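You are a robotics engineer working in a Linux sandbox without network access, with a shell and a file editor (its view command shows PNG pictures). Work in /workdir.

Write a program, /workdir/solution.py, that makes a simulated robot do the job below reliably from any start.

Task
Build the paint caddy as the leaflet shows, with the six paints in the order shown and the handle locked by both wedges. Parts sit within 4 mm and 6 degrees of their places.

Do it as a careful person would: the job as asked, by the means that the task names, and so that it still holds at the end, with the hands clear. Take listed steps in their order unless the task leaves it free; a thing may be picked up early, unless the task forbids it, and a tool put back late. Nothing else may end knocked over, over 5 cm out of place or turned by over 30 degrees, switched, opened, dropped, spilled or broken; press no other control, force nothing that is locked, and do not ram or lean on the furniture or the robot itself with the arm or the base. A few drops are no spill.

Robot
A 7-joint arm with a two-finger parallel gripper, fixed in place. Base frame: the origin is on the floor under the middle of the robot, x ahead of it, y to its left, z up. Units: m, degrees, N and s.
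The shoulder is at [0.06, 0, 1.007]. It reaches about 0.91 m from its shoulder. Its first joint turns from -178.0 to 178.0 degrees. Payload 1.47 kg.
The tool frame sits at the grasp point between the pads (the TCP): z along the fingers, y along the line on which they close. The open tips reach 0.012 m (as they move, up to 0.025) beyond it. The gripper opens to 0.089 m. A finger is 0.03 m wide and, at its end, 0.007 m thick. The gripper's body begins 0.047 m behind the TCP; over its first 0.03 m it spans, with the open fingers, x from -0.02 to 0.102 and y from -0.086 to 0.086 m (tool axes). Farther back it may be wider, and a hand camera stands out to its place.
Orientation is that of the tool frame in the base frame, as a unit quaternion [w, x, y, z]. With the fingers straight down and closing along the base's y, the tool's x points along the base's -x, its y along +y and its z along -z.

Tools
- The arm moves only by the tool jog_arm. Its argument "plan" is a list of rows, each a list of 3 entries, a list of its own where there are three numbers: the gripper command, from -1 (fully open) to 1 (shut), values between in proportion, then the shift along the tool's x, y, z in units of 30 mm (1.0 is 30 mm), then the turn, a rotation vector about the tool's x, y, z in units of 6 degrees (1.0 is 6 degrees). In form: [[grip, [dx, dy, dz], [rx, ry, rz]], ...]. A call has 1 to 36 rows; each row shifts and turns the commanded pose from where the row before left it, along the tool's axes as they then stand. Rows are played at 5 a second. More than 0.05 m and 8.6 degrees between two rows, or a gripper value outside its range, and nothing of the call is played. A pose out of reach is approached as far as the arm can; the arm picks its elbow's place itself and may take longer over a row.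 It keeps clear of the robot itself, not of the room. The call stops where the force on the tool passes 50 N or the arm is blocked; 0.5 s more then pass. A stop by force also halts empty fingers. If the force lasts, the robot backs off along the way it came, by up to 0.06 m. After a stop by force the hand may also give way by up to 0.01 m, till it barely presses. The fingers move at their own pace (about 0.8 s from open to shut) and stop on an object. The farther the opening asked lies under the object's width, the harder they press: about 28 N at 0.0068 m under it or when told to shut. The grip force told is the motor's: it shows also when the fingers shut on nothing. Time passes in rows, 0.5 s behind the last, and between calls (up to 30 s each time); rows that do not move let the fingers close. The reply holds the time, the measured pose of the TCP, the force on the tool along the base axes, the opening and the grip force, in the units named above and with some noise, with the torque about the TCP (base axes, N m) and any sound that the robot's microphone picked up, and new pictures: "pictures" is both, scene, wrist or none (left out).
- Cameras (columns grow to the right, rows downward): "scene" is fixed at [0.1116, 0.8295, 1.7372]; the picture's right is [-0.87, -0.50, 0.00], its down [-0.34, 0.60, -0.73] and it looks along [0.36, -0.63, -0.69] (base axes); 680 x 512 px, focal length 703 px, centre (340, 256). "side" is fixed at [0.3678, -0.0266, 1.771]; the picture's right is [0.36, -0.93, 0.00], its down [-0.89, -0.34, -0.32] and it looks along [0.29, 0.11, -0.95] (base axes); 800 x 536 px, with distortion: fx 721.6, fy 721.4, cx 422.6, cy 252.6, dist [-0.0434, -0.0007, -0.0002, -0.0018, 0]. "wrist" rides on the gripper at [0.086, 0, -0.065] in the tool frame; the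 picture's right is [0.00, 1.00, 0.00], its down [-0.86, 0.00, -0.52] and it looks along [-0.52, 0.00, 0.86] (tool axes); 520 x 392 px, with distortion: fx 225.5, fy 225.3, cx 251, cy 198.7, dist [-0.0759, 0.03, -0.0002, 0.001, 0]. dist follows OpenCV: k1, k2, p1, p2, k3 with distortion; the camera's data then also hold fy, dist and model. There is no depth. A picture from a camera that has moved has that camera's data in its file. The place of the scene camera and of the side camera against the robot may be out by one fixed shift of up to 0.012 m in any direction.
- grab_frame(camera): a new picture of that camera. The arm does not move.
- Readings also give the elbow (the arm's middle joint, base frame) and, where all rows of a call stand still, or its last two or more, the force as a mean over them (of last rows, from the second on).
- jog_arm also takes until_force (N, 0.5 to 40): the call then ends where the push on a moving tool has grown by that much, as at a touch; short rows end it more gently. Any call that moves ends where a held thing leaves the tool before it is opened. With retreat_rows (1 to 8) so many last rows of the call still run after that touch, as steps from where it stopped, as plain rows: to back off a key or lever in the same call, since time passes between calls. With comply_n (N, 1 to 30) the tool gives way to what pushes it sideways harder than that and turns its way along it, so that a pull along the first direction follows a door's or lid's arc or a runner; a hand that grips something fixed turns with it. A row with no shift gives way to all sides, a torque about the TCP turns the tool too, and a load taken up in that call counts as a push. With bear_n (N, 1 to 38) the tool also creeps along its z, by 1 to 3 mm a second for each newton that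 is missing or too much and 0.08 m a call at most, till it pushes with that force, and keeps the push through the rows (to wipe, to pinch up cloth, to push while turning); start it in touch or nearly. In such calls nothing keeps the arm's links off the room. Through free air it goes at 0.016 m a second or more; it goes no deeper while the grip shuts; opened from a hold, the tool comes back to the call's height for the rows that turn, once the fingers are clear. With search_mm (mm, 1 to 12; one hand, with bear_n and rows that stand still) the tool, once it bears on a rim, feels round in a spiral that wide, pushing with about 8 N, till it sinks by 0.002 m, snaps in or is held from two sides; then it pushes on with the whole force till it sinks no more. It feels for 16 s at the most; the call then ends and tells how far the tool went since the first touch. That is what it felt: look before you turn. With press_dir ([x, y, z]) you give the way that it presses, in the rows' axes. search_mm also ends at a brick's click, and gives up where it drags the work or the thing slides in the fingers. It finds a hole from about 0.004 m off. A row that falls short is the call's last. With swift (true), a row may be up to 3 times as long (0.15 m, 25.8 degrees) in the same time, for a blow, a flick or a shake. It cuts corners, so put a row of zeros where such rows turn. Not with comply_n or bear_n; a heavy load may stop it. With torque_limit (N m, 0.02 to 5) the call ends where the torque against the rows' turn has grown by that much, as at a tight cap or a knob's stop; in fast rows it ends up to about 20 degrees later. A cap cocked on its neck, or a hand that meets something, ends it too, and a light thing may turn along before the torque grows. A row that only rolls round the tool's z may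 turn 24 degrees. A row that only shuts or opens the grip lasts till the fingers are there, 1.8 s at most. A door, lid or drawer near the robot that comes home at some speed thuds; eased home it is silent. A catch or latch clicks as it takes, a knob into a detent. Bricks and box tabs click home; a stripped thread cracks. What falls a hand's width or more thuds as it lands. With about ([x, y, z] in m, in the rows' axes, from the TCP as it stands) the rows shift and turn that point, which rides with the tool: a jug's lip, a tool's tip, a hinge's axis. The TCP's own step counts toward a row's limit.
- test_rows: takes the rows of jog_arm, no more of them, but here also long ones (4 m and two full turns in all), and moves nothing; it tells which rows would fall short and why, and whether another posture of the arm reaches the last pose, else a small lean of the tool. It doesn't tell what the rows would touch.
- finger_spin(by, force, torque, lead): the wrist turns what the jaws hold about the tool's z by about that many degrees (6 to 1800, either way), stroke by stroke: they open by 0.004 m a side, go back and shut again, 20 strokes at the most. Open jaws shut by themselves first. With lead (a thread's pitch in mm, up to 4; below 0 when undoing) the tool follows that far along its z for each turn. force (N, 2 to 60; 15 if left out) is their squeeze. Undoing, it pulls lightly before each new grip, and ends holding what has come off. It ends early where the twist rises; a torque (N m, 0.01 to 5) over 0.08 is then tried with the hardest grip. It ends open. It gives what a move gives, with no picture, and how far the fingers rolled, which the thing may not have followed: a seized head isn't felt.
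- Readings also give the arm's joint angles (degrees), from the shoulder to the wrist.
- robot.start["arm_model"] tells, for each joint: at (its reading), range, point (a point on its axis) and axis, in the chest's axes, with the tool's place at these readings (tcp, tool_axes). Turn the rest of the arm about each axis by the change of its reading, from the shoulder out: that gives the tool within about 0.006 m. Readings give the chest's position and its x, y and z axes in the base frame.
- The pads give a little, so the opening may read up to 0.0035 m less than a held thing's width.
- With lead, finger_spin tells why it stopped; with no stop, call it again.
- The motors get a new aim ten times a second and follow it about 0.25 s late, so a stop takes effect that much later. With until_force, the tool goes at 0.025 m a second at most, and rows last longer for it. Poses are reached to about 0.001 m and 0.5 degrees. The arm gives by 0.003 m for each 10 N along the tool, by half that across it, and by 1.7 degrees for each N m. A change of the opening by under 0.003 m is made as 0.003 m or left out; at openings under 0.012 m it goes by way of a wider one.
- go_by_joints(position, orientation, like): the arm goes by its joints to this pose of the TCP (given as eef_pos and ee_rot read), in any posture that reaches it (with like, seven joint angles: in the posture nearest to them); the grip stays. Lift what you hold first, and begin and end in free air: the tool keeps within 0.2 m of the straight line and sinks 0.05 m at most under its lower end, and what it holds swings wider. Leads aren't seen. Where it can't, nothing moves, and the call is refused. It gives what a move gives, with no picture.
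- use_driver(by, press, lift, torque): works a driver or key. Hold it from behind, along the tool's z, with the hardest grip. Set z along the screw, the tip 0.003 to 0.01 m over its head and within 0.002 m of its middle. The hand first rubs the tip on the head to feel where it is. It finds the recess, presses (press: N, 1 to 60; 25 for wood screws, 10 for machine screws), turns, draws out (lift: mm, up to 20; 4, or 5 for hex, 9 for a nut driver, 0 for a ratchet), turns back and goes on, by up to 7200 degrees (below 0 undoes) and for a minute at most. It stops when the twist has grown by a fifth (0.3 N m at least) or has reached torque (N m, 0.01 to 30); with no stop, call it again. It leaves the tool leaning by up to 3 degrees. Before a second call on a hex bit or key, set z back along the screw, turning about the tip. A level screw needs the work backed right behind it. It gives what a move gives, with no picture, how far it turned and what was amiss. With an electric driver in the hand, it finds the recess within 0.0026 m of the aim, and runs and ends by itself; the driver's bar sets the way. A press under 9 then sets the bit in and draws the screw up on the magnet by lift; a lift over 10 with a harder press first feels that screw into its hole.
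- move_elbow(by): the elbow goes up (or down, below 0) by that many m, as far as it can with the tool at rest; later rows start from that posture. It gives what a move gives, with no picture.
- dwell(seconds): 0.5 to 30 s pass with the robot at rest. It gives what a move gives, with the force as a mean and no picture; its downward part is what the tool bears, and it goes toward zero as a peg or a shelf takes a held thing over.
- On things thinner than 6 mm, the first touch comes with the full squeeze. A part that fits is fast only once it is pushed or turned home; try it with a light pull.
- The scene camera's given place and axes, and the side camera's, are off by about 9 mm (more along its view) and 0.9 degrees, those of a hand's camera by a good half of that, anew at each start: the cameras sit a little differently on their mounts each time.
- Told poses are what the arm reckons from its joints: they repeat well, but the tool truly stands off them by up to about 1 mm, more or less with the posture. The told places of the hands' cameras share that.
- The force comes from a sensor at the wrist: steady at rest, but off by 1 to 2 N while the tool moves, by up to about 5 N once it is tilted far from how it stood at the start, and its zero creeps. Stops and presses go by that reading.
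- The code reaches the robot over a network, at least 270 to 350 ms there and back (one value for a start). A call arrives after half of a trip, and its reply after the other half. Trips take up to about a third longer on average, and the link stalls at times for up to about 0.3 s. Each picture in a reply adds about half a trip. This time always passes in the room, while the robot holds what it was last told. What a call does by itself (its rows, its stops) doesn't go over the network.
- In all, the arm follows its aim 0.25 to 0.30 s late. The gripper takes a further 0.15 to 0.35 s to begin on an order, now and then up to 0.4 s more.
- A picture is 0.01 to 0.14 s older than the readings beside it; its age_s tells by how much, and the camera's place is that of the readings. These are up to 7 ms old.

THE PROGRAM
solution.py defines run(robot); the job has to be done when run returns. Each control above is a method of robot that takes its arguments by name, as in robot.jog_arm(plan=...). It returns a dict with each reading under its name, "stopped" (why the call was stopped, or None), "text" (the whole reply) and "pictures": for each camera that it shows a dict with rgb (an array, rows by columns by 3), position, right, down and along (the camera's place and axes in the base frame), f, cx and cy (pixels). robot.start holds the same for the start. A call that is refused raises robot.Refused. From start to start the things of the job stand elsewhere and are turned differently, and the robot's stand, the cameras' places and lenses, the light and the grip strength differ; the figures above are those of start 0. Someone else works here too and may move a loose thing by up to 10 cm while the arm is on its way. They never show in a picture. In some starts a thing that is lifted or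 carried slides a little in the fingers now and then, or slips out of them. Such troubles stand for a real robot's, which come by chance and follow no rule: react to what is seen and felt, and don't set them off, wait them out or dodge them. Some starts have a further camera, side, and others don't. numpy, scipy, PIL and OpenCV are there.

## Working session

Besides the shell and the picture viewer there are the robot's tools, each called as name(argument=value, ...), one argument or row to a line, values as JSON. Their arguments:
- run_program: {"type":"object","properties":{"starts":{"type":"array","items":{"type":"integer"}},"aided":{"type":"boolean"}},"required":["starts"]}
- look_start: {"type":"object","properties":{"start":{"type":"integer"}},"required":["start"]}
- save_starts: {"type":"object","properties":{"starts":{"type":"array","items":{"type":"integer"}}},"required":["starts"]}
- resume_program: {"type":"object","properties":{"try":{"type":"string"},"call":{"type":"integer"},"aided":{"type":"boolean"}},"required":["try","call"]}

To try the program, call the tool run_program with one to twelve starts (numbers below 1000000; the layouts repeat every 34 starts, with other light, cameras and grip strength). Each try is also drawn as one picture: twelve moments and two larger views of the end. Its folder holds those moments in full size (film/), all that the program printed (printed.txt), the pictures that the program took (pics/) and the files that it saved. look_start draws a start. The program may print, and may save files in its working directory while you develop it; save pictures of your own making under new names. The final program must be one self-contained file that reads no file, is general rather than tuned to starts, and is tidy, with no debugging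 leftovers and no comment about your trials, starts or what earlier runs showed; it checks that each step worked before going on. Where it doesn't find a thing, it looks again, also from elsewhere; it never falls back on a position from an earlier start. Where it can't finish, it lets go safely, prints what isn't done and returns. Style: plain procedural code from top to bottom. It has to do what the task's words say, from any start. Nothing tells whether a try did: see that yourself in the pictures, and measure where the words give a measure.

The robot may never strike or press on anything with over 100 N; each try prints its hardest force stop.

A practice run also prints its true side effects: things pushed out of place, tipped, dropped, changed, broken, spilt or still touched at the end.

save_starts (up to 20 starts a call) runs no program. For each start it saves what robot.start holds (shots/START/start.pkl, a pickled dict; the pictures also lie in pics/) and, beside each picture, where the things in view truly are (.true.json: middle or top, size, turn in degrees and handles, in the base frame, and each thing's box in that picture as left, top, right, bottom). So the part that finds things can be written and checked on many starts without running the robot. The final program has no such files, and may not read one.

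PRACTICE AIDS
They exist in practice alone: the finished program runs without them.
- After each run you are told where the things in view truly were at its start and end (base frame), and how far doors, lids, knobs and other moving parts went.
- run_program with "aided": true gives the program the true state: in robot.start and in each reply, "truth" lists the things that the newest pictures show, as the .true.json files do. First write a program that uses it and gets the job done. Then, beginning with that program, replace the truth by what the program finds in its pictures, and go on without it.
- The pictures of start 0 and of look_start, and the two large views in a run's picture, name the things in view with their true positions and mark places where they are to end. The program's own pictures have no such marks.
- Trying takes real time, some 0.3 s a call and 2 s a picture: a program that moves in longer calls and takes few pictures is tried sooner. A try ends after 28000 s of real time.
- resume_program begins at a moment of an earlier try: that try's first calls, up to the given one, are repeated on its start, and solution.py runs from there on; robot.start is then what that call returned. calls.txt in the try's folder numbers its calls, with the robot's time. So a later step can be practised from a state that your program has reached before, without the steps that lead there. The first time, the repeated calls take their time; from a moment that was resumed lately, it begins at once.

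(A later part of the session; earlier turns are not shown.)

```bash
cd /workdir && cat src/c_move.py src/c_route.py
```

```text
# ---------------------------------------------------------------- moving

FLANGE, WRIST_OFFSET, STRETCH = 246.7, 76.0, 643.0
STILL = [0.0, 0.0, 0.0], [0.0, 0.0, 0.0]


def note(reply):
    """Keeps the readings of a reply, and notices when a held thing is gone."""
    w, x, y, z = reply['ee_rot']
    arm.tool = np.eye(4)
    arm.tool[:3, :3] = Rotation.from_quat([x, y, z, w]).as_matrix()
    arm.tool[:3, 3] = 1000 * np.array(reply['eef_pos'])
    arm.gap = 1000 * reply['finger_gap']
    if arm.held and (arm.gap < arm.width - 3.5 or 'left the tool' in (reply['stopped'] or '')):
        arm.aim, arm.held.lost = arm.tool, True
        leave(arm.held)
        raise Trouble('it slipped out of the fingers')
    return reply


def held_at(thing):
    return arm.tool @ thing.hold


def leave(thing):
    """From now on the thing no longer rides with the tool."""
    thing.pose, thing.hold, thing.views, arm.held = held_at(thing), None, [], None


def bearing(tool):
    """The azimuth of the tool from the shoulder."""
    return np.degrees(np.arctan2(*(tool[:3, 3] - arm.shoulder)[1::-1]))


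def attitude(tool):
    """How the hand leans, as a rotation vector's x and y, and the azimuth of its camera."""
    axis = np.cross([0, 0, -1], tool[:3, 2])
    lean = axis / max(norm(axis), 1e-9) * slant(-tool[:3, 2])
    plumb = pose(0, 0, 0, *-lean) @ tool
    side = np.degrees(np.arctan2(plumb[1, 0], plumb[0, 0]))
    return np.r_[lean[:2], (side - bearing(tool) + 180) % 360 - 180 + bearing(tool)]


def reaches(tool):
    """Whether the wrist joint stays near enough to the shoulder."""
    back = arm.shoulder - apply(tool, [0, 0, -FLANGE])
    axial = back @ tool[:3, 2]
    return np.hypot(axial, norm(back - axial * tool[:3, 2]) - WRIST_OFFSET) <= STRETCH


def within_reach(tool, pivot=None, axis=None):
    """The tool pose, tipped about the pivot toward the shoulder as little as its reach needs."""
    pivot = tool[:3, 3] if pivot is None else pivot
    if axis is None:
        axis = np.cross(pivot - arm.shoulder, [0, 0, 1])
    for angle in np.arange(0, 40, 0.2):
        tipped = about(pivot, *(axis / norm(axis) * angle)) @ tool
        if reaches(tipped):
            return tipped
    raise Trouble('a place is out of reach')


def stations(start, goal, step):
    """Poses on the straight way to the goal, at most `step` mm and step / 2 degrees apart."""
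    way = between(start, goal)
    count = max(1, norm(way[:3]) / step, norm(way[3:]) / min(step / 2, 8))
    count = int(np.ceil(count))
    return [start @ pose(*(way * k / count)) for k in range(1, count + 1)]


def move(*goals, step=35.0, **options):
    """Moves the tool through the poses, `step` mm a row. Tells whether nothing stopped it."""
    path = [arm.aim]
    for goal in goals:
        path += stations(path[-1], goal, step)
    for first in range(0, len(path) - 1, 36):
        piece = path[first:first + 37]
        rows = [between(a, b) for a, b in zip(piece, piece[1:])]
        plan = [[arm.grip, (row[:3] / 30).tolist(), (row[3:] / 6).tolist()] for row in rows]
        reply = note(arm.robot.jog_arm(plan=plan, **options))
        arm.aim = piece[-1]
        if reply['stopped']:
            passed = [p for a, b in zip(piece, piece[1:]) for p in stations(a, b, step / 8)]
            arm.aim = min(passed, key=lambda p: apart(p, arm.tool))
            if 'commanded pose now lies' not in reply['stopped']:
                arm.aim = arm.tool
            return False
    return True


def travel(*goals, step=35.0):
    """A move through free air."""
    if not move(*goals, step=step):
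        raise Trouble('the arm was stopped on its way')


def swing_to(goal):
    """Goes to a pose high over the work by the joints, into the posture with the elbow up."""
    azimuth, side = bearing(goal), attitude(goal)[2]
    x, y, z, w = Rotation.from_matrix(goal[:3, :3]).as_quat()
    try:
        reply = note(arm.robot.go_by_joints(position=(goal[:3, 3] / 1000).tolist(),
                                            orientation=[w, x, y, z],
                                            like=[azimuth, 10, 0, 100, 0, 75, azimuth - side]))
    except arm.robot.Refused:
        travel(goal)
        return
    arm.aim = arm.tool if reply['stopped'] else goal
    if reply['stopped']:
        raise Trouble('the arm was stopped on its way')


def set_gap(gap):
    """Opens or shuts the fingers; at 0 they squeeze what is between them."""
    arm.grip = float(np.clip(1 - gap / 44.4, -1, 1))
    note(arm.robot.jog_arm(plan=[[arm.grip, *STILL]]))


def look():
    """Lets the arm settle and takes a picture with the wrist camera."""
    picture = note(arm.robot.jog_arm(plan=[[arm.grip, *STILL]], pictures='wrist'))['pictures']['wrist']
    told = np.eye(4)
    told[:3, :3] = np.array([picture['right'], picture['down'], picture['along']]).T
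    told[:3, 3] = 1000 * np.array(picture['position'])
    # The camera's axes are told more finely than the tool's, so the tool's are taken from them.
    arm.mounts.append(between(arm.tool, told))
    mount = pose(*np.mean(arm.mounts, axis=0))
    arm.tool[:3, :3] = Rotation.from_matrix(told[:3, :3] @ mount[:3, :3].T).as_matrix()
    arm.aim = arm.aim @ pose(*between(arm.aim, arm.tool) / 2)
    if arm.lens is None:
        arm.lens = mount
    return SimpleNamespace(
        image=cv2.GaussianBlur(np.asarray(picture['rgb'], np.float32), (0, 0), 0.6),
        tool=arm.tool.copy(), gap=arm.gap, dist=picture.get('dist', np.zeros(5)),
        focal=np.array([picture['f'], picture.get('fy', picture['f'])]),
        centre=np.array([picture['cx'], picture['cy']]) - 0.5)


# ---------------------------------------------------------------- keeping clear

CELL, REACH_OF_MAP = 1.5, 400    # the height map's cell, and half its width in cells


def cells_of(points):
    return tuple(np.clip(np.round(points[:, :2] / CELL).astype(int) + REACH_OF_MAP,
                         0, 2 * REACH_OF_MAP).T)


def relief(skip=None, margin=1):
    """A map of the heights over the board, with every thing widened by `margin` cells."""
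    heights = np.full((2 * REACH_OF_MAP + 1,) * 2, -9, np.float32)
    skins = [apply(inv(board.pose) @ thing.pose, thing.shape.skin) for thing in THINGS
             if thing is not skip and thing.pose is not None and thing.hold is None and not thing.lost]
    for skin in skins + [LEAFLET]:
        np.maximum.at(heights, cells_of(skin), skin[:, 2])
    return cv2.dilate(heights, np.ones((2 * margin + 1,) * 2, np.uint8))


def headroom(heights, place, skin):
    """How far a body at that pose could sink before it meets the height map."""
    points = apply(inv(board.pose) @ place, skin)
    return (points[:, 2] - heights[cells_of(points)]).min()


@cache
def hand_skin(gap, rim=0.0):
    boxes = hand_boxes(gap, rim)
    return np.vstack([skin_of(boxes[:4], 4), skin_of(boxes[4:], 8)])


def can_pose(tool):
    """Whether the arm can put the hand like this, with its wrist joints short of their ends."""
    lean = slant(-tool[:3, 2])
    return (lean < 82 and reaches(tool) and reaches(pose(z=20) @ tool)
            and abs(attitude(tool)[2] - bearing(tool)) < 165 - lean / 2)


def lowest_flight(heights, xs, ys, underside):
    """For a body whose origin is over the grid of xs and ys: the least height that clears the map."""
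    step = xs[1] - xs[0]
    shifts = np.round(underside[:, :2] / step).astype(int)
    margin = np.abs(shifts).max()
    low = np.full((2 * margin + 1,) * 2, np.inf)
    np.minimum.at(low, tuple((shifts + margin).T), underside[:, 2])
    wide = [line[0] + step * np.arange(-margin, len(line) + margin) for line in (xs, ys)]
    grid = np.stack(np.meshgrid(*wide, indexing='ij'), axis=-1)
    ground = heights[cells_of(grid.reshape(-1, 2))].reshape(grid.shape[:2])
    flight = np.full((len(xs), len(ys)), -np.inf)
    for i, j in np.argwhere(low < 190):
        np.maximum(flight, ground[i:i + len(xs), j:j + len(ys)] - low[i, j], out=flight)
    return flight


def cheapest_path(flight, toll, first, last):
    """Through a stack of grids, one for each attitude of the hand. Gives the nodes' indices."""
    number = np.arange(flight.size).reshape(flight.shape)
    whole, head, tail = slice(None), slice(None, -1), slice(1, None)
    links = [((whole, head, whole), (whole, tail, whole), 3), ((whole, whole, head), (whole, whole, tail), 3),
             ((whole, head, head), (whole, tail, tail), 4.2), ((whole, head, tail), (whole, tail, head), 4.2),
             ((head, whole, whole), (tail, whole, whole), 9)]
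    costs = [length * (toll[a] + toll[b]) + 4 * abs(flight[a] - flight[b]) for a, b, length in links]
    ends = [np.concatenate([number[link[k]].ravel() for link in links]) for k in (0, 1)]
    graph = coo_matrix((np.concatenate([cost.ravel() for cost in costs]), ends), (flight.size,) * 2)
    onward = dijkstra(graph, directed=False, indices=number[last], return_predecessors=True)[1]
    path = [number[first]]
    while path[-1] != number[last]:
        path.append(onward[path[-1]])
    return np.unravel_index(path, flight.shape)


def low_way(thing, goal, clearance):
    """Poses that take the held thing to over the goal by a way that keeps it low and over the board,
    so that a fall does the least harm."""
    hold = thing.hold @ pose(*thing.shape.middle)
    tools = arm.aim, goal @ inv(thing.hold)
    begin, end = (apply(inv(board.pose), (tool @ hold)[:3, 3]) for tool in tools)
    ends = [attitude(tool) for tool in tools]
    turns = []
    for rx, ry, side in np.linspace(*ends, 2 + int(norm(ends[1] - ends[0]) / 12)):
        turn = inv(board.pose) @ pose(rx=rx, ry=ry) @ hand(side=side) @ hold
        turns.append(pose(*-turn[:3, 3]) @ turn)
    xs, ys = (end[k] + 3 * np.arange((min(begin[k], end[k]) - end[k]) // 3 - 45,
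                                     (max(begin[k], end[k]) - end[k]) // 3 + more)
              for k, more in ((0, 20), (1, 45)))
    heights = relief(margin=2)
    heights[heights < -5] = 25
    flight = np.array([lowest_flight(heights, xs, ys, np.vstack([
        apply(turn, thing.shape.skin - thing.shape.middle) - [0, 0, clearance],
        apply(turn @ inv(hold), hand_skin(round(arm.gap), 3)) - [0, 0, 5]])) for turn in turns])
    nodes = [(k, np.abs(xs - point[0]).argmin(), np.abs(ys - point[1]).argmin())
             for k, point in ((0, begin), (len(turns) - 1, end))]
    # Where it begins and ends, the thing may well be closer to something than the map's margin.
    for (k, i, j), point in zip(nodes, (begin, end)):
        near = flight[k, i - 2:i + 3, j - 2:j + 3]
        near[:] = np.minimum(near, max(near.min(), point[2]))
    berth = np.array([cv2.dilate(layer, np.ones((7, 7), np.uint8)) for layer in flight])
    toll = 1 + (flight + berth / 2 - 1.5 * flight.min(axis=(1, 2), keepdims=True)) / 20
    # The rims of the board and the strip behind the caddy are bad places for a fall.
    toll += (np.abs(xs + 20) - 85).clip(0)[:, None] / 6 + (np.abs(ys) - 345).clip(0) / 12
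    k, i, j = cheapest_path(flight, toll, *nodes)
    z = maximum_filter1d(flight[k, i, j], 5)
    z[-3:] = np.maximum(z[-3:], end[2])
    places = [pose(begin[0], begin[1], z[0]) @ turns[0]] + [
        pose(xs[i[n]], ys[j[n]], z[n]) @ turns[k[n]] for n in [*range(2, len(z) - 1, 2), -1]]
    return [board.pose @ place @ pose(*-thing.shape.middle) for place in places]
```

```bash
cd /workdir && cat src/d_find.py
```

```text
# ---------------------------------------------------------------- finding a thing that lies anyhow

def clues(view, colour):
    """Numbers for each pixel: nine whose quadratic form tells how well a direction in space fits
    the edge there, the edge's strength, whether the pixel has that colour, and a one."""
    image = cv2.GaussianBlur(view.image, (0, 0), 1.0)
    down, right = np.gradient(image, axis=(0, 1))
    v, u = np.indices(image.shape[:2])
    x, y = ((np.dstack([u, v]) - view.centre) / view.focal).transpose(2, 0, 1)[..., None]
    normal = np.stack([right, down, -right * x - down * y], axis=-1) @ camera(view)[:3, :3].T
    tensor = (normal.swapaxes(2, 3) @ normal).reshape(*u.shape, 9)
    strength = tensor[..., ::4].sum(axis=2, keepdims=True)
    edge = np.dstack([strength * np.eye(3).ravel() - 4 * tensor, strength]) / (strength + 60)
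    return np.dstack([edge, tinted(view.image, colour), np.ones(u.shape)]).astype(np.float32)


def evidence(thing, views, ticks):
    """The views' clues, averaged for each cell of a grid in the free space over the board."""
    grid = np.stack(np.meshgrid(*ticks, indexing='ij'), axis=-1)
    points = grid.reshape(-1, 3)
    clear = points[:, 2] - relief()[cells_of(points)]
    free = np.flatnonzero((clear > 1.5) & (clear < 125))
    coarse = grid[::3, ::3, ::3]
    parent = tuple(np.array(np.unravel_index(free, grid.shape[:3])) // 3)
    places = apply(board.pose, points[free])
    total = np.zeros((len(points), 12), np.float32)
    for view in views:
        seen = in_sight(view, apply(board.pose, coarse.reshape(-1, 3) + [0, 0, 7]))
        seen = seen.reshape(coarse.shape[:3])[parent]
        u, v = np.round(pixels(view, apply(inv(camera(view)), places[seen]))).astype(int).T
        height, width = view.image.shape[:2]
        total[free[seen]] += clues(view, thing.colour)[v.clip(0, height - 1), u.clip(0, width - 1)]
    total /= np.maximum(total[:, 11:], 3)
    return points, total


def likely_poses(thing, views, x, y, count=12):
    """The poses near a place on the board that suit the evidence best, found by random search."""
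    random = np.random.default_rng(len(thing.views))
    ticks = [np.arange(x - 180, x + 180, 3), np.arange(y - 180, y + 180, 3), np.arange(-6, 200, 3)]
    sizes = [len(line) for line in ticks]
    points, field = evidence(thing, views, ticks)
    edges = edges_from(thing.shape, np.array([0, 200, 200]))
    edges = edges[random.permutation(len(edges))] - np.r_[thing.shape.middle, 0, 0, 0]
    face = random.permutation(thing.shape.face)[:12] - thing.shape.middle

    def field_at(turns, shifts, own):
        cells = np.round((own @ turns.swapaxes(1, 2) + shifts[:, None] - points[0]) / 3).astype(int)
        return field[np.ravel_multi_index(cells.transpose(2, 0, 1), sizes, mode='clip')]

    def score(turns, shifts, few):
        along = edges[:few, 3:] @ turns.swapaxes(1, 2)
        square = (along[..., :, None] * along[..., None, :]).reshape(len(turns), -1, 9)
        agreement = (field_at(turns, shifts, edges[:few, :3])[..., :9] * square).sum(axis=2)
        tint = field_at(turns, shifts, face)[..., 10].mean(axis=1)
        return (agreement.clip(0) ** 2).mean(axis=1) * (tint + (1 if thing.colour == 'wood' else 0.1))

    def frames(directions):
        side = np.cross(directions, random.normal(size=directions.shape))
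        side /= norm(side, axis=1, keepdims=True)
        return np.stack([directions, side, np.cross(directions, side)], axis=-1)

    # Each guess lays one of the shape's edges along an edge on which the views agree.
    strong = np.flatnonzero(field[:, 9] > 0.3)
    if not len(strong):
        return []
    values, vectors = np.linalg.eigh(field[strong, :9].reshape(-1, 3, 3).astype(float))
    weight = values[:, 2].clip(1e-3) ** 5 * (field[strong, 10] + 0.1)
    guesses = []
    for _ in range(8):
        cell = random.choice(len(strong), 10000, p=weight / weight.sum())
        edge = random.choice(edges, 10000)
        along = vectors[cell, :, 2] * random.choice([-1, 1], (10000, 1))
        turns = frames(along) @ frames(edge[:, 3:]).swapaxes(1, 2)
        shifts = points[strong[cell]] - (turns @ edge[:, :3, None])[..., 0]
        best = np.argsort(-score(turns, shifts, 40))[:60]
        guesses.append((turns[best], shifts[best]))
    turns, shifts = (np.concatenate(items) for items in zip(*guesses))
    scores, extent = score(turns, shifts, 100), np.ptp(thing.shape.skin, axis=0)
    for size in np.geomspace(12, 1, 150):
        spin = random.normal(size=shifts.shape) * size * 2 / (extent.sum() - extent)
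        step = random.normal(size=shifts.shape) * size * extent / extent.max()
        moved = (turns @ Rotation.from_rotvec(spin * random.random(shifts.shape) ** 2).as_matrix(),
                 shifts + (turns @ step[..., None])[..., 0] * random.random((len(turns), 1)) ** 2
                 + random.normal(size=shifts.shape) * 0.7)
        new = score(*moved, 100)
        better = new > scores
        turns[better], shifts[better], scores[better] = moved[0][better], moved[1][better], new[better]
    found = []
    for k in np.argsort(-scores):
        place = pose(*shifts[k])
        place[:3, :3] = turns[k]
        place = board.pose @ place @ pose(*-thing.shape.middle)
        if all(apart(other @ twin, place) > 14 for other in found for twin in thing.shape.twins):
            found.append(place)
        if len(found) == count:
            break
    return found


def spot(thing, views, x, y):
    """Looks in the views for a lost thing near a place on the board. Tells whether it is found."""
    last, heights, found = thing.pose, relief(), []
    guesses = likely_poses(thing, views, x, y)
    thing.lost = False
    for thing.pose in guesses:
        fit([thing], views, FALLEN, (4, 3, 3, 2, 1.5, 1.5))
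        if is_seen(thing, views, 0.45) and headroom(heights, thing.pose, thing.shape.skin) < 6:
            shown = sum(len(visible_edges(view, thing)) for view in views)
            found.append((support(thing, views) * shown ** 0.3, thing.pose))
    thing.pose = max(found, key=lambda pair: pair[0])[1] if found else last
    thing.lost, thing.views = not found, views
    return bool(found)


def settle(thing):
    """Tells which way up a thing that was spotted lies, and whether it stands level."""
    twins = thing.shape.twins
    if thing.shape is PANEL and thing.colour == 'pink':
        probe, place, shown = thing.pose, thing.pose, -1
        thing.shape = HEART
        for thing.pose in (probe, probe @ twins[-1]):
            if support(thing, thing.views) > shown:
                place, shown = thing.pose, support(thing, thing.views)
        thing.shape, thing.pose, twins = PANEL, place, twins[:1]
    thing.pose = max((thing.pose @ twin for twin in twins), key=lambda place: place[2, 2] + place[2, 0] / 9)
    height = between(board.pose, thing.pose)[2]
    ground = height - headroom(relief(thing, 0), thing.pose, thing.shape.skin)
    rests = [0, thing.seat[2, 3], ground] if thing.rack is None else [0, thing.rack[2, 3], thing.seat[2, 3], ground]
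    rests = sorted((rest for rest in rests if abs(rest - height) < 2.5), key=lambda rest: abs(rest - height))
    thing.height = rests[0] if rests and slant(thing.pose[:3, 2]) < 3 else None
    if thing.height is not None:
        measure(thing, thing.views)


# ---------------------------------------------------------------- looking about

def overhead(tool):
    """The tool pose, at a height at which the whole hand clears everything."""
    lowest = apply(tool, hand_skin(round(arm.gap)))[:, 2].min()
    return within_reach(pose(z=board.pose[2, 3] + 228 - lowest) @ tool)


def rise():
    """Goes straight up until the hand clears everything, and rights it if it leans far."""
    if overhead(arm.aim)[2, 3] > arm.aim[2, 3] + 15:
        travel(within_reach(arm.aim @ pose(z=-35)), step=8)
        travel(overhead(arm.aim))
    if slant(-arm.aim[:3, 2]) > 40:
        travel(overhead(hand(*arm.aim[:3, 3], attitude(arm.aim)[2])))


def go_over(tool):
    """Goes to a pose high over the given one."""
    rise()
    if slant(-tool[:3, 2]) > 40:
        swing_to(overhead(hand(*tool[:3, 3], attitude(tool)[2])))
        travel(overhead(tool))
    else:
        swing_to(overhead(tool))


def look_from(x, y, side, lean, height=250):
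    """A view from over this place on the board, with the hand leaning toward the camera's side."""
    swing_to(within_reach(board.pose @ hand(x, y, height, side) @ pose(ry=lean)))
    return look()


def look_round(x, y):
    """Views of a place on the board from all sides and from above."""
    views = [look_from(min(x - 30, 60), y, 0, 28)]
    for side in (-135, -65, 0, 65, 135):
        out = 65 * np.exp(1j * np.radians(side))
        views.append(look_from(min(x + out.real, 90), y + out.imag, side, 5))
    return views


def is_seen(thing, views, least=0.55):
    return support(thing, views) > least and has_its_colour(thing, views)


def find(thing, views):
    """Looks in the views for a thing close to where it was. Tells whether it is found."""
    last = thing.pose
    if thing.height is None:
        fit([thing], thing.views + 2 * views, FALLEN)
        return is_seen(thing, views, 0.4)
    measure(thing, views)
    near, score = thing.pose, support(thing, views)
    turns = (0,) if thing.shape is PAINT else (-2, 0, 2)
    thing.pose = candidates(thing.shape, views, last, 8, turns, 0.7, lowest=5)[0][1]
    measure(thing, views)
    if support(thing, views) < score + 0.15:
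        thing.pose = near
    return is_seen(thing, views)


def follow_board(views):
    """If the board has been moved, finds it again and moves all that is on it along."""
    before = board.pose
    if support(board, views) < 0.3:
        board.pose = candidates(BOARD, views, before, 130, range(-40, 41, 2), 3, lowest=5)[0][1]
        fit([board], views, (20, 20, 0.1, 1e-3, 1e-3, 3), (10, 7, 5, 3))
    fit([board], views, (5, 5, 0.1, 1e-3, 1e-3, 1))
    if support(board, views) < 0.3:
        board.pose = before
    for thing in THINGS[1:]:
        if thing.pose is not None:
            thing.pose = board.pose @ inv(before) @ thing.pose


def search(thing):
    """Looks for a lost thing: first round where it was last, then all over the board."""
    rise()
    set_gap(88)
    x, y = between(board.pose, thing.pose @ pose(*thing.shape.middle))[:2]
    for x, y in [(x, y), (x + 25, y - 25), (-20, -280), (-20, 0), (-20, 280)]:
        views = look_round(x, y)
        follow_board(views)
        refit(views)
        if spot(thing, views, x, y):
            settle(thing)
            return
    raise Trouble('it is not to be seen')


def refit(views):
    """Measures the caddy afresh, as it can slide in its jig. The deck, once on, shows that best."""
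    before = base.pose
    if deck.done:
        measure(deck, views)
        base.pose = deck.pose
        measure(base, views, (0.5, 0.5, 0.3, 1e-3, 1e-3, 0.15))
    else:
        measure(base, views)
    for thing in STEPS:
        if thing.done and thing is not deck:
            thing.pose = base.pose @ inv(before) @ thing.pose
    if handle.done:
        measure(handle, views, (0.5, 2, 0.4, 1e-3, 1e-3, 0.2))


def find_kit():
    """Finds the work board with its racks from high over the table. Gives the views."""
    travel(within_reach(pose(z=200 + arm.shoulder[2] - arm.aim[2, 3]) @ arm.aim))
    low = SimpleNamespace(edges=KIT.edges[KIT.edges[:, 2] < 65])
    for middle in (50, -250, 350):
        views = []
        for y in (middle - 110, middle + 110):
            swing_to(within_reach(hand(*arm.shoulder + [390, y, 200]) @ pose(ry=30)))
            views.append(look())
        score, guess = max((candidates(low, views, pose(620, middle, z), (260, 320),
                                       range(-20, 21, 2), 4)[0] for z in range(690, 811, 10)),
                           key=lambda candidate: candidate[0])
        if score > 0.4:
            board.pose = guess
            return views
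    raise Trouble('the work board is not to be seen')


def survey():
    """Finds all parts, and with them how the camera truly sits on the hand."""
    views = find_kit()
    lens_spread = (6, 6, 6, 0.6, 0.6, 0.6)
    board.shape = KIT
    for place in ((-40, 0, 0, 35, 300), (30, 0, 0, 0), (-20, 60, 90, 0), (-20, 170, 90, 35),
                  (-20, 220, 90, -20), (-20, -60, -90, 0), (-20, -170, -90, 35),
                  (-20, -220, -90, -20)):
        views.append(look_from(*place))
        fit([board], views, (20, 20, 20, 0.001, 0.001, 3), (10, 7, 5, 3), lens_spread)
    board.shape = BOARD
    for thing in RACKED:
        thing.pose = board.pose @ thing.rack
    fit([board] + RACKED, views, (3, 3, 1, 0.02, 0.02, 1), lens_spread=lens_spread)
    if not is_seen(base, views):
        raise Trouble('the base is not to be seen in its jig')
    bottles = []
    for _, guess in candidates(PAINT, views, board.pose, (260, 480), cell=1.5, count=8):
        bottle = part('bottle', PAINT, None)
        bottle.pose = guess
        fit([bottle], views)
        if support(bottle, views) > 0.55:
            bottles.append((bottle.pose, colour_of(bottle, views)[0]))
    gaps = np.array([[hue_gap(hue, paint.colour) for _, hue in bottles] for paint in paints])
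    for row, column in zip(*linear_sum_assignment(gaps)):
        if gaps[row, column] < 25:
            paints[row].pose = bottles[column][0]
    for thing in STEPS:
        if thing.pose is None:
            thing.pose, thing.lost = board.pose.copy(), True
        elif not is_seen(thing, views, 0.45):
            thing.lost = True
    for thing in STEPS:
        if thing.lost:
            search(thing)
```

```bash
cd /workdir && cat src/e_take.py
```

```text
# ---------------------------------------------------------------- grasps

def grasp(tool, width, opening, cost=0.0, slack=pose()):
    """tool: the hand's pose on the part. slack: how the part gives way as the fingers shut."""
    return SimpleNamespace(tool=tool, width=width, opening=opening, cost=cost, slack=slack)


def fits(heights, tool, way):
    """Whether the hand can stand there, open and shut, without touching the height map."""
    return can_pose(tool) and all(headroom(heights, tool, hand_skin(round(gap))) > 0.4
                                  for gap in (way.opening, way.width))


def way_in():
    """The base's frame, turned so that the handle comes in along y from the side nearer the robot."""
    return base.pose @ pose(rz=0 if board.pose[1, 3] > arm.shoulder[1] else 180)


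def in_window(along, pitch=0.0, yaw=0.0):
    """The handle's pose with its axis through the first window and its middle so far beyond it."""
    return way_in() @ pose(0, -90.5, 157, rx=pitch, rz=-yaw) @ pose(0, along, -6)


def usual_grasp(thing, place):
    """The grasp with which a part that stands at this place is put in. It lets the hand and its
    camera pass the posts, and leans as far as the arm's reach needs."""
    if thing.shape is PANEL:
        return grasp(hand(0, 0 if thing.seat[0, 3] else -23, 44, 90), 6, 26)
    if thing.shape is PAINT:
        return grasp(hand(z=104, side=-90 * np.sign(thing.seat[1, 3])), 25.5, 46)
    for lean in range(25):
        if thing.shape is DECK:      # in two holes, across the corner
            tool = about((0, 27, 3), ry=-lean) @ hand(0, 27, 15 + max(lean - 3, 0) * 0.6, 41)
            way, farthest = grasp(tool, 49, 66), pose(z=20) @ place
        elif thing.shape is HANDLE:  # behind the middle, so that it goes in until it balances
            tool = pose(0, -25 - lean / 3, 6, rx=-lean) @ hand(z=12 + lean / 4, side=-90)
            way, farthest = grasp(tool, 18, 36), pose(z=20) @ in_window(-135)
        else:                        # by the faces of the head
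            tool = pose(z=39.5 + lean / 4, ry=-lean) @ hand(z=25)
            way, farthest = grasp(tool, 6, 24), base.pose @ thing.seat @ pose(z=55)
        if reaches(farthest @ tool):
            break
    return way


def equal_poses(thing, place):
    """The poses in which the part is as good as in this one. The hearts have to stay upright."""
    return [place @ twin for twin in thing.shape.twins if thing.colour != 'pink' or twin[2, 2] > 0]


def ready_pose(thing, place, heights):
    """Of the poses equal to this one, the best for the usual grasp; None if the hand cannot."""
    wanted = way_in() if thing is handle else base.pose
    for same in sorted(equal_poses(thing, place), key=lambda same: norm(between(wanted, same)[3:])):
        way = usual_grasp(thing, same)
        if same[2, 2] > 0 and fits(heights, same @ way.tool, way):
            return same
    return None


def grasps_at(frame, width, depths, leans, opening=None):
    """Grasps across the frame's y from its z side, with the pads reaching `depth` past its origin."""
    ways = []
    for depth, lean, side in product(depths, leans, (0, 180)):
        angle = np.radians(lean)
        tips = frame @ pose(-11 * np.sin(2 * angle), 0, 15.5 * abs(np.sin(angle)) - depth, ry=lean)
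        ways.append(grasp(tips @ hand(z=fingertip(width), side=side), width, opening or width + 16,
                          abs(frame[1, 3]) / 3 + abs(lean) / 5 + 100 / depth))
    return ways


def other_grasps(form):
    """The grasps by which a part can be picked up when it lies anyhow."""
    ways, sideways = [], pose(ry=90) @ pose(rz=90)
    if form is PANEL:
        for y in (0, 25, 50):
            ways += grasps_at(pose(3, y, 25.1) @ sideways, 50, (3.5, 5, 9), (-20, 0, 20), 64)
            for way, tip in product(grasps_at(pose(0, y, 50.2, rz=90), 6, (10, 16, 22), range(-45, 46, 15)),
                                    range(-24, 25, 4)):
                ways.append(grasp(way.tool, 6, 22 + 1.6 * abs(tip), way.cost + 4 * abs(tip),
                                  about((0, 0, 3), ry=tip)))
    elif form is DECK:
        for turn in (-41, 41):
            ways += grasps_at(pose(0, 27, 6, rz=turn), 49, (4.5, 10), (0,), 66)
        ways += grasps_at(pose(23.5, 27, 6), 36, (5, 10), (-12, -6, 0, 6, 12), 48)
        ways += grasps_at(pose(55, 0, 3) @ pose(ry=90) @ pose(rz=90), 6, (12,), (-30, 0, 30))
        ways += grasps_at(pose(0, 85.5, 3, rx=-90), 6, (12,), (-30, 0, 30))
    elif form is PAINT:
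        ways += grasps_at(pose(z=100), 25.5, (10, 19), (0, 20, 40))
        for z in (35, 55):
            ways += grasps_at(pose(z=z, ry=90), 34, (7, 13), (-60, -45, -30, 0, 30, 45), 48)
    elif form is HANDLE:
        for y in (0, 25, 50, 75):
            ways += grasps_at(pose(0, y, 12, rz=90), 18, (7, 10.5, 15), (-25, 0, 25))
            ways += grasps_at(pose(9, y, 6) @ sideways, 12, (10, 15), (-25, 0, 25))
    else:
        for turn in range(0, 151, 15):
            ways += grasps_at(pose(z=42, ry=turn) @ pose(z=11), 6, (13, 17), (0,))
        ways += grasps_at(pose(0, 3, 42, rx=-90) @ pose(rz=90), 22, (3.5, 4.8, 9), range(-60, 61, 15))
    return [grasp(twin @ way.tool, way.width, way.opening, way.cost, twin @ way.slack @ inv(twin))
            for way in ways for twin in form.twins]


# ---------------------------------------------------------------- taking, carrying, putting down

# Sideways steps, in mm, for the tries at an opening.
TRIES = 0.7 * np.array([(0, 0), (0, 0), (1, 0), (-1, 0), (0, 1), (0, -1), (1, 1), (-1, -1),
                        (1, -1), (-1, 1), (2, 0), (-2, 0), (0, 2), (0, -2)])


def take(thing, way):
    """Brings the hand round a thing, checking by eye twice, and shuts it."""
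    def tool(back=0):
        return within_reach(thing.pose @ way.slack @ way.tool @ pose(z=-back))

    go_over(tool(70))
    set_gap(way.opening)
    travel(tool(70))
    thing.lost = not find(thing, [look()])
    if thing.lost:
        raise Trouble('it is not where it was')
    travel(tool(40))
    thing.lost = not (move(tool(), step=3, until_force=4) and find(thing, [look()]))
    if thing.lost:
        raise Trouble('the hand does not get round it')
    travel(tool())
    off = between(arm.aim, arm.tool) * [1, 0, 1, 0, 1, 0]
    set_gap(0)
    if abs(arm.gap - way.width) > 3:
        set_gap(way.opening)
        thing.lost = True
        raise Trouble('the fingers have missed it')
    thing.hold = inv(arm.aim @ pose(*off)) @ thing.pose @ way.slack
    arm.held, arm.width, arm.first_hold = thing, arm.gap, thing.hold


def let_go(thing, room):
    """Opens the fingers by `room`."""
    leave(thing)
    set_gap(arm.width + room)


def carry(thing, *places, pivot=None, step=10.0, force=7):
    """Moves the held thing through these poses, tipped where the reach needs that, until it meets
    that force. Tells whether it got through."""
    goals = [within_reach(place @ inv(thing.hold), place[:3, 3] if pivot is None else pivot)
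             for place in places]
    return move(*goals, step=step, until_force=force)


def carry_low(thing, goal):
    """Takes the held thing to over the goal."""
    places = low_way(thing, goal, 26 if thing.shape is PAINT else 19)
    if not carry(thing, *places):
        carry(thing, pose(z=12) @ held_at(thing), force=15)
        check_hold(thing, look())
        raise Trouble('it met something on its way')


def check_hold(thing, view):
    """Measures how the thing sits in the fingers. Gives how far it has slid and turned in them."""
    down = -view.tool[2, :3] * [1, 0, 1]
    fit([thing], [view], HELD)
    best, score = thing.hold, support(thing, [view]) + 0.1
    turns = (0,) if thing.shape is WEDGE else (0, 3, -3, 8, -8, 15, -15, 24, -24)
    for turn, slide in product(turns, (0, 3, 6, 9, 12, 15)):
        doubt = abs(turn) / 200 + (0.2 if turn and thing.shape is PAINT else 0)
        if score + doubt < 0.95:
            thing.hold = pose(*slide * down) @ about(PADS[:3, 3], ry=turn) @ arm.first_hold
            fit([thing], [view], TURNED if turn else SLID)
            rating = support(thing, [view]) - doubt
            if rating > max(score, 0.5):
                best, score = thing.hold, rating
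    thing.hold = best
    change = between(PADS, best @ inv(arm.first_hold) @ PADS)
    return norm(change[:3]), norm(change[3:])


def lower_into(thing, seat, mouth, inside):
    """Lowers the thing into the opening whose rim it meets `mouth` mm over its seat, until it is
    only `inside` mm over it. seat gives that pose from a view. Gives the seat and where the rim is."""
    for dx, dy in TRIES if thing.shape is PANEL else -TRIES[:, ::-1] * np.sign(thing.seat[1, 3] + 1):
        view = look()
        if check_hold(thing, view)[1] > 5:
            raise Trouble('it has turned in the fingers')
        place = seat(view)
        line = place @ pose(dx, dy)
        rim = apply(line, [0, 0, mouth])
        if carry(thing, line @ pose(z=mouth + 3), pivot=rim, step=2, force=3):
            carry(thing, line @ pose(z=inside), pivot=rim, step=1, force=3)
        height = between(line, held_at(thing))[2]
        if height < inside + 3:
            return place, rim
        if height > mouth + 2.5:
            thing.hold = inv(arm.tool) @ pose(z=mouth - height) @ held_at(thing)
        carry(thing, place @ pose(z=mouth + 8), pivot=rim, step=4, force=15)
    raise Trouble('it does not go in')


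def press_home(thing, place, pivot, force=4):
    """Lowers the thing until it bears."""
    if carry(thing, place @ pose(z=4), pivot=pivot, step=3, force=force + 4):
        carry(thing, place @ pose(z=-6), pivot=pivot, step=1, force=force)


def bare_places(thing, *turns):
    """Poses near the thing in which it would rest, turned like this, on a bare part of the board."""
    heights, skin, places = relief(thing, 6), thing.shape.skin[::7], []
    here = between(board.pose, thing.pose if thing.hold is None else held_at(thing))
    for turn, x, y in product(turns, range(-120, 100, 15), range(-330, 331, 20)):
        place = pose(x, y, -apply(turn, thing.shape.skin[::2])[:, 2].min()) @ turn
        if (np.abs(apply(place, skin)[:, :2]) < (135, 365)).all():
            if headroom(heights, board.pose @ place, skin) > -0.5:
                places.append((np.hypot(x - here[0], y - here[1]) + x / 2, board.pose @ place))
    return [place for _, place in sorted(places, key=lambda pair: pair[0])]


def resting_places(thing):
    """Lists of poses to put a thing down in: first those from which it can be put in as usual,
    then those from which it can be taken in a better way."""
    heights = relief(thing, 3)
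    if thing.shape is PANEL or thing.shape is PAINT:
        places = (place for place in bare_places(thing, pose())
                  if ready_pose(thing, place, heights) is not None)
        yield list(islice(places, 0, 16, 2))
    else:
        yield [board.pose @ thing.rack]
    if thing.shape is PANEL:    # flat on the end walls, where the fingers get round its top edge
        yield [base.pose @ pose(-26, 0, 63, ry=-90)]
    if thing.shape is PANEL or thing is handle:    # so slanted that it falls flat
        yield bare_places(thing, *(pose(ry=angle) for angle in (-50, -35, 35, 50)))[:60:3]
    else:
        yield bare_places(thing, *(pose(rz=turn) @ pose(rx=90) for turn in (0, 90, 180, 270)))[:24:3]


def plan_putting(thing, ways):
    """The best of these grasps, each with the tool's pose at the start, and a place to go with it."""
    for places in resting_places(thing):
        options = []
        for (way, start), place in product(ways, places):
            for same in equal_poses(thing, place):
                end = same @ way.tool
                if end[2, 2] < -0.1:
                    turned = slant(start[:3, :3].T @ end[:3, 2]) + slant([0, 0, start[:3, 0] @ end[:3, 0]])
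                    cost = (slant(-start[:3, 2]) ** 2 + slant(-end[:3, 2]) ** 2) / 100 + turned / 15
                    options.append((cost + way.cost + norm(end[:3, 3] - start[:3, 3]) / 15, way, same))
        options.sort(key=lambda option: option[0])
        for heights in (relief(thing, 4), relief(thing, 1)):
            for _, way, place in options[:6000]:
                if fits(heights, place @ way.tool, way):
                    return way, place
    raise Trouble('there is no way to stand it up')


def put_at(thing, place):
    """Puts the held thing down there. Unless it then stands level, it has to be looked for."""
    def stand(view):
        follow_board([view])
        return min(equal_poses(thing, board.pose @ thing.rack), key=lambda same: apart(same, place))

    level_there = slant(place[:3, 2]) < 3 or slant(place[:3, 2]) > 177
    carry_low(thing, pose(z=12) @ place)
    if thing.shape is WEDGE and level_there:
        place = lower_into(thing, stand, 24, 11)[0]
    carry(thing, pose(z=-7) @ place, step=1.2, force=3)
    let_go(thing, 14)
    thing.pose = max(equal_poses(thing, place), key=lambda same: same[2, 2])
    thing.height, thing.lost = between(board.pose, thing.pose)[2], not level_there
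    travel(within_reach(arm.aim @ pose(z=-35)), step=4)


def put_down(thing):
    """Finds a place for the held thing and puts it there."""
    way = grasp(inv(thing.hold), arm.width, arm.width + 14)
    put_at(thing, plan_putting(thing, [(way, arm.aim)])[1])


def stand_up(thing):
    """Takes a thing by any grasp that the hand has room for, and puts it down in a better pose."""
    tight, roomy, with_it, ways = relief(thing, 1), relief(thing, 4), relief(), []
    for way in other_grasps(thing.shape):
        tool = thing.pose @ way.slack @ way.tool
        if tool[2, 2] < -0.1 and fits(tight, tool, way) and fits(with_it, tool @ pose(z=-45), way):
            way.cost += 0 if fits(roomy, tool, way) else 25
            ways.append((way, tool))
    way, place = plan_putting(thing, sorted(ways, key=lambda pair: pair[0].cost)[:150])
    take(thing, way)
    move(within_reach(pose(z=5) @ arm.aim @ pose(z=-10)), step=2, until_force=10)
    put_at(thing, place)
```

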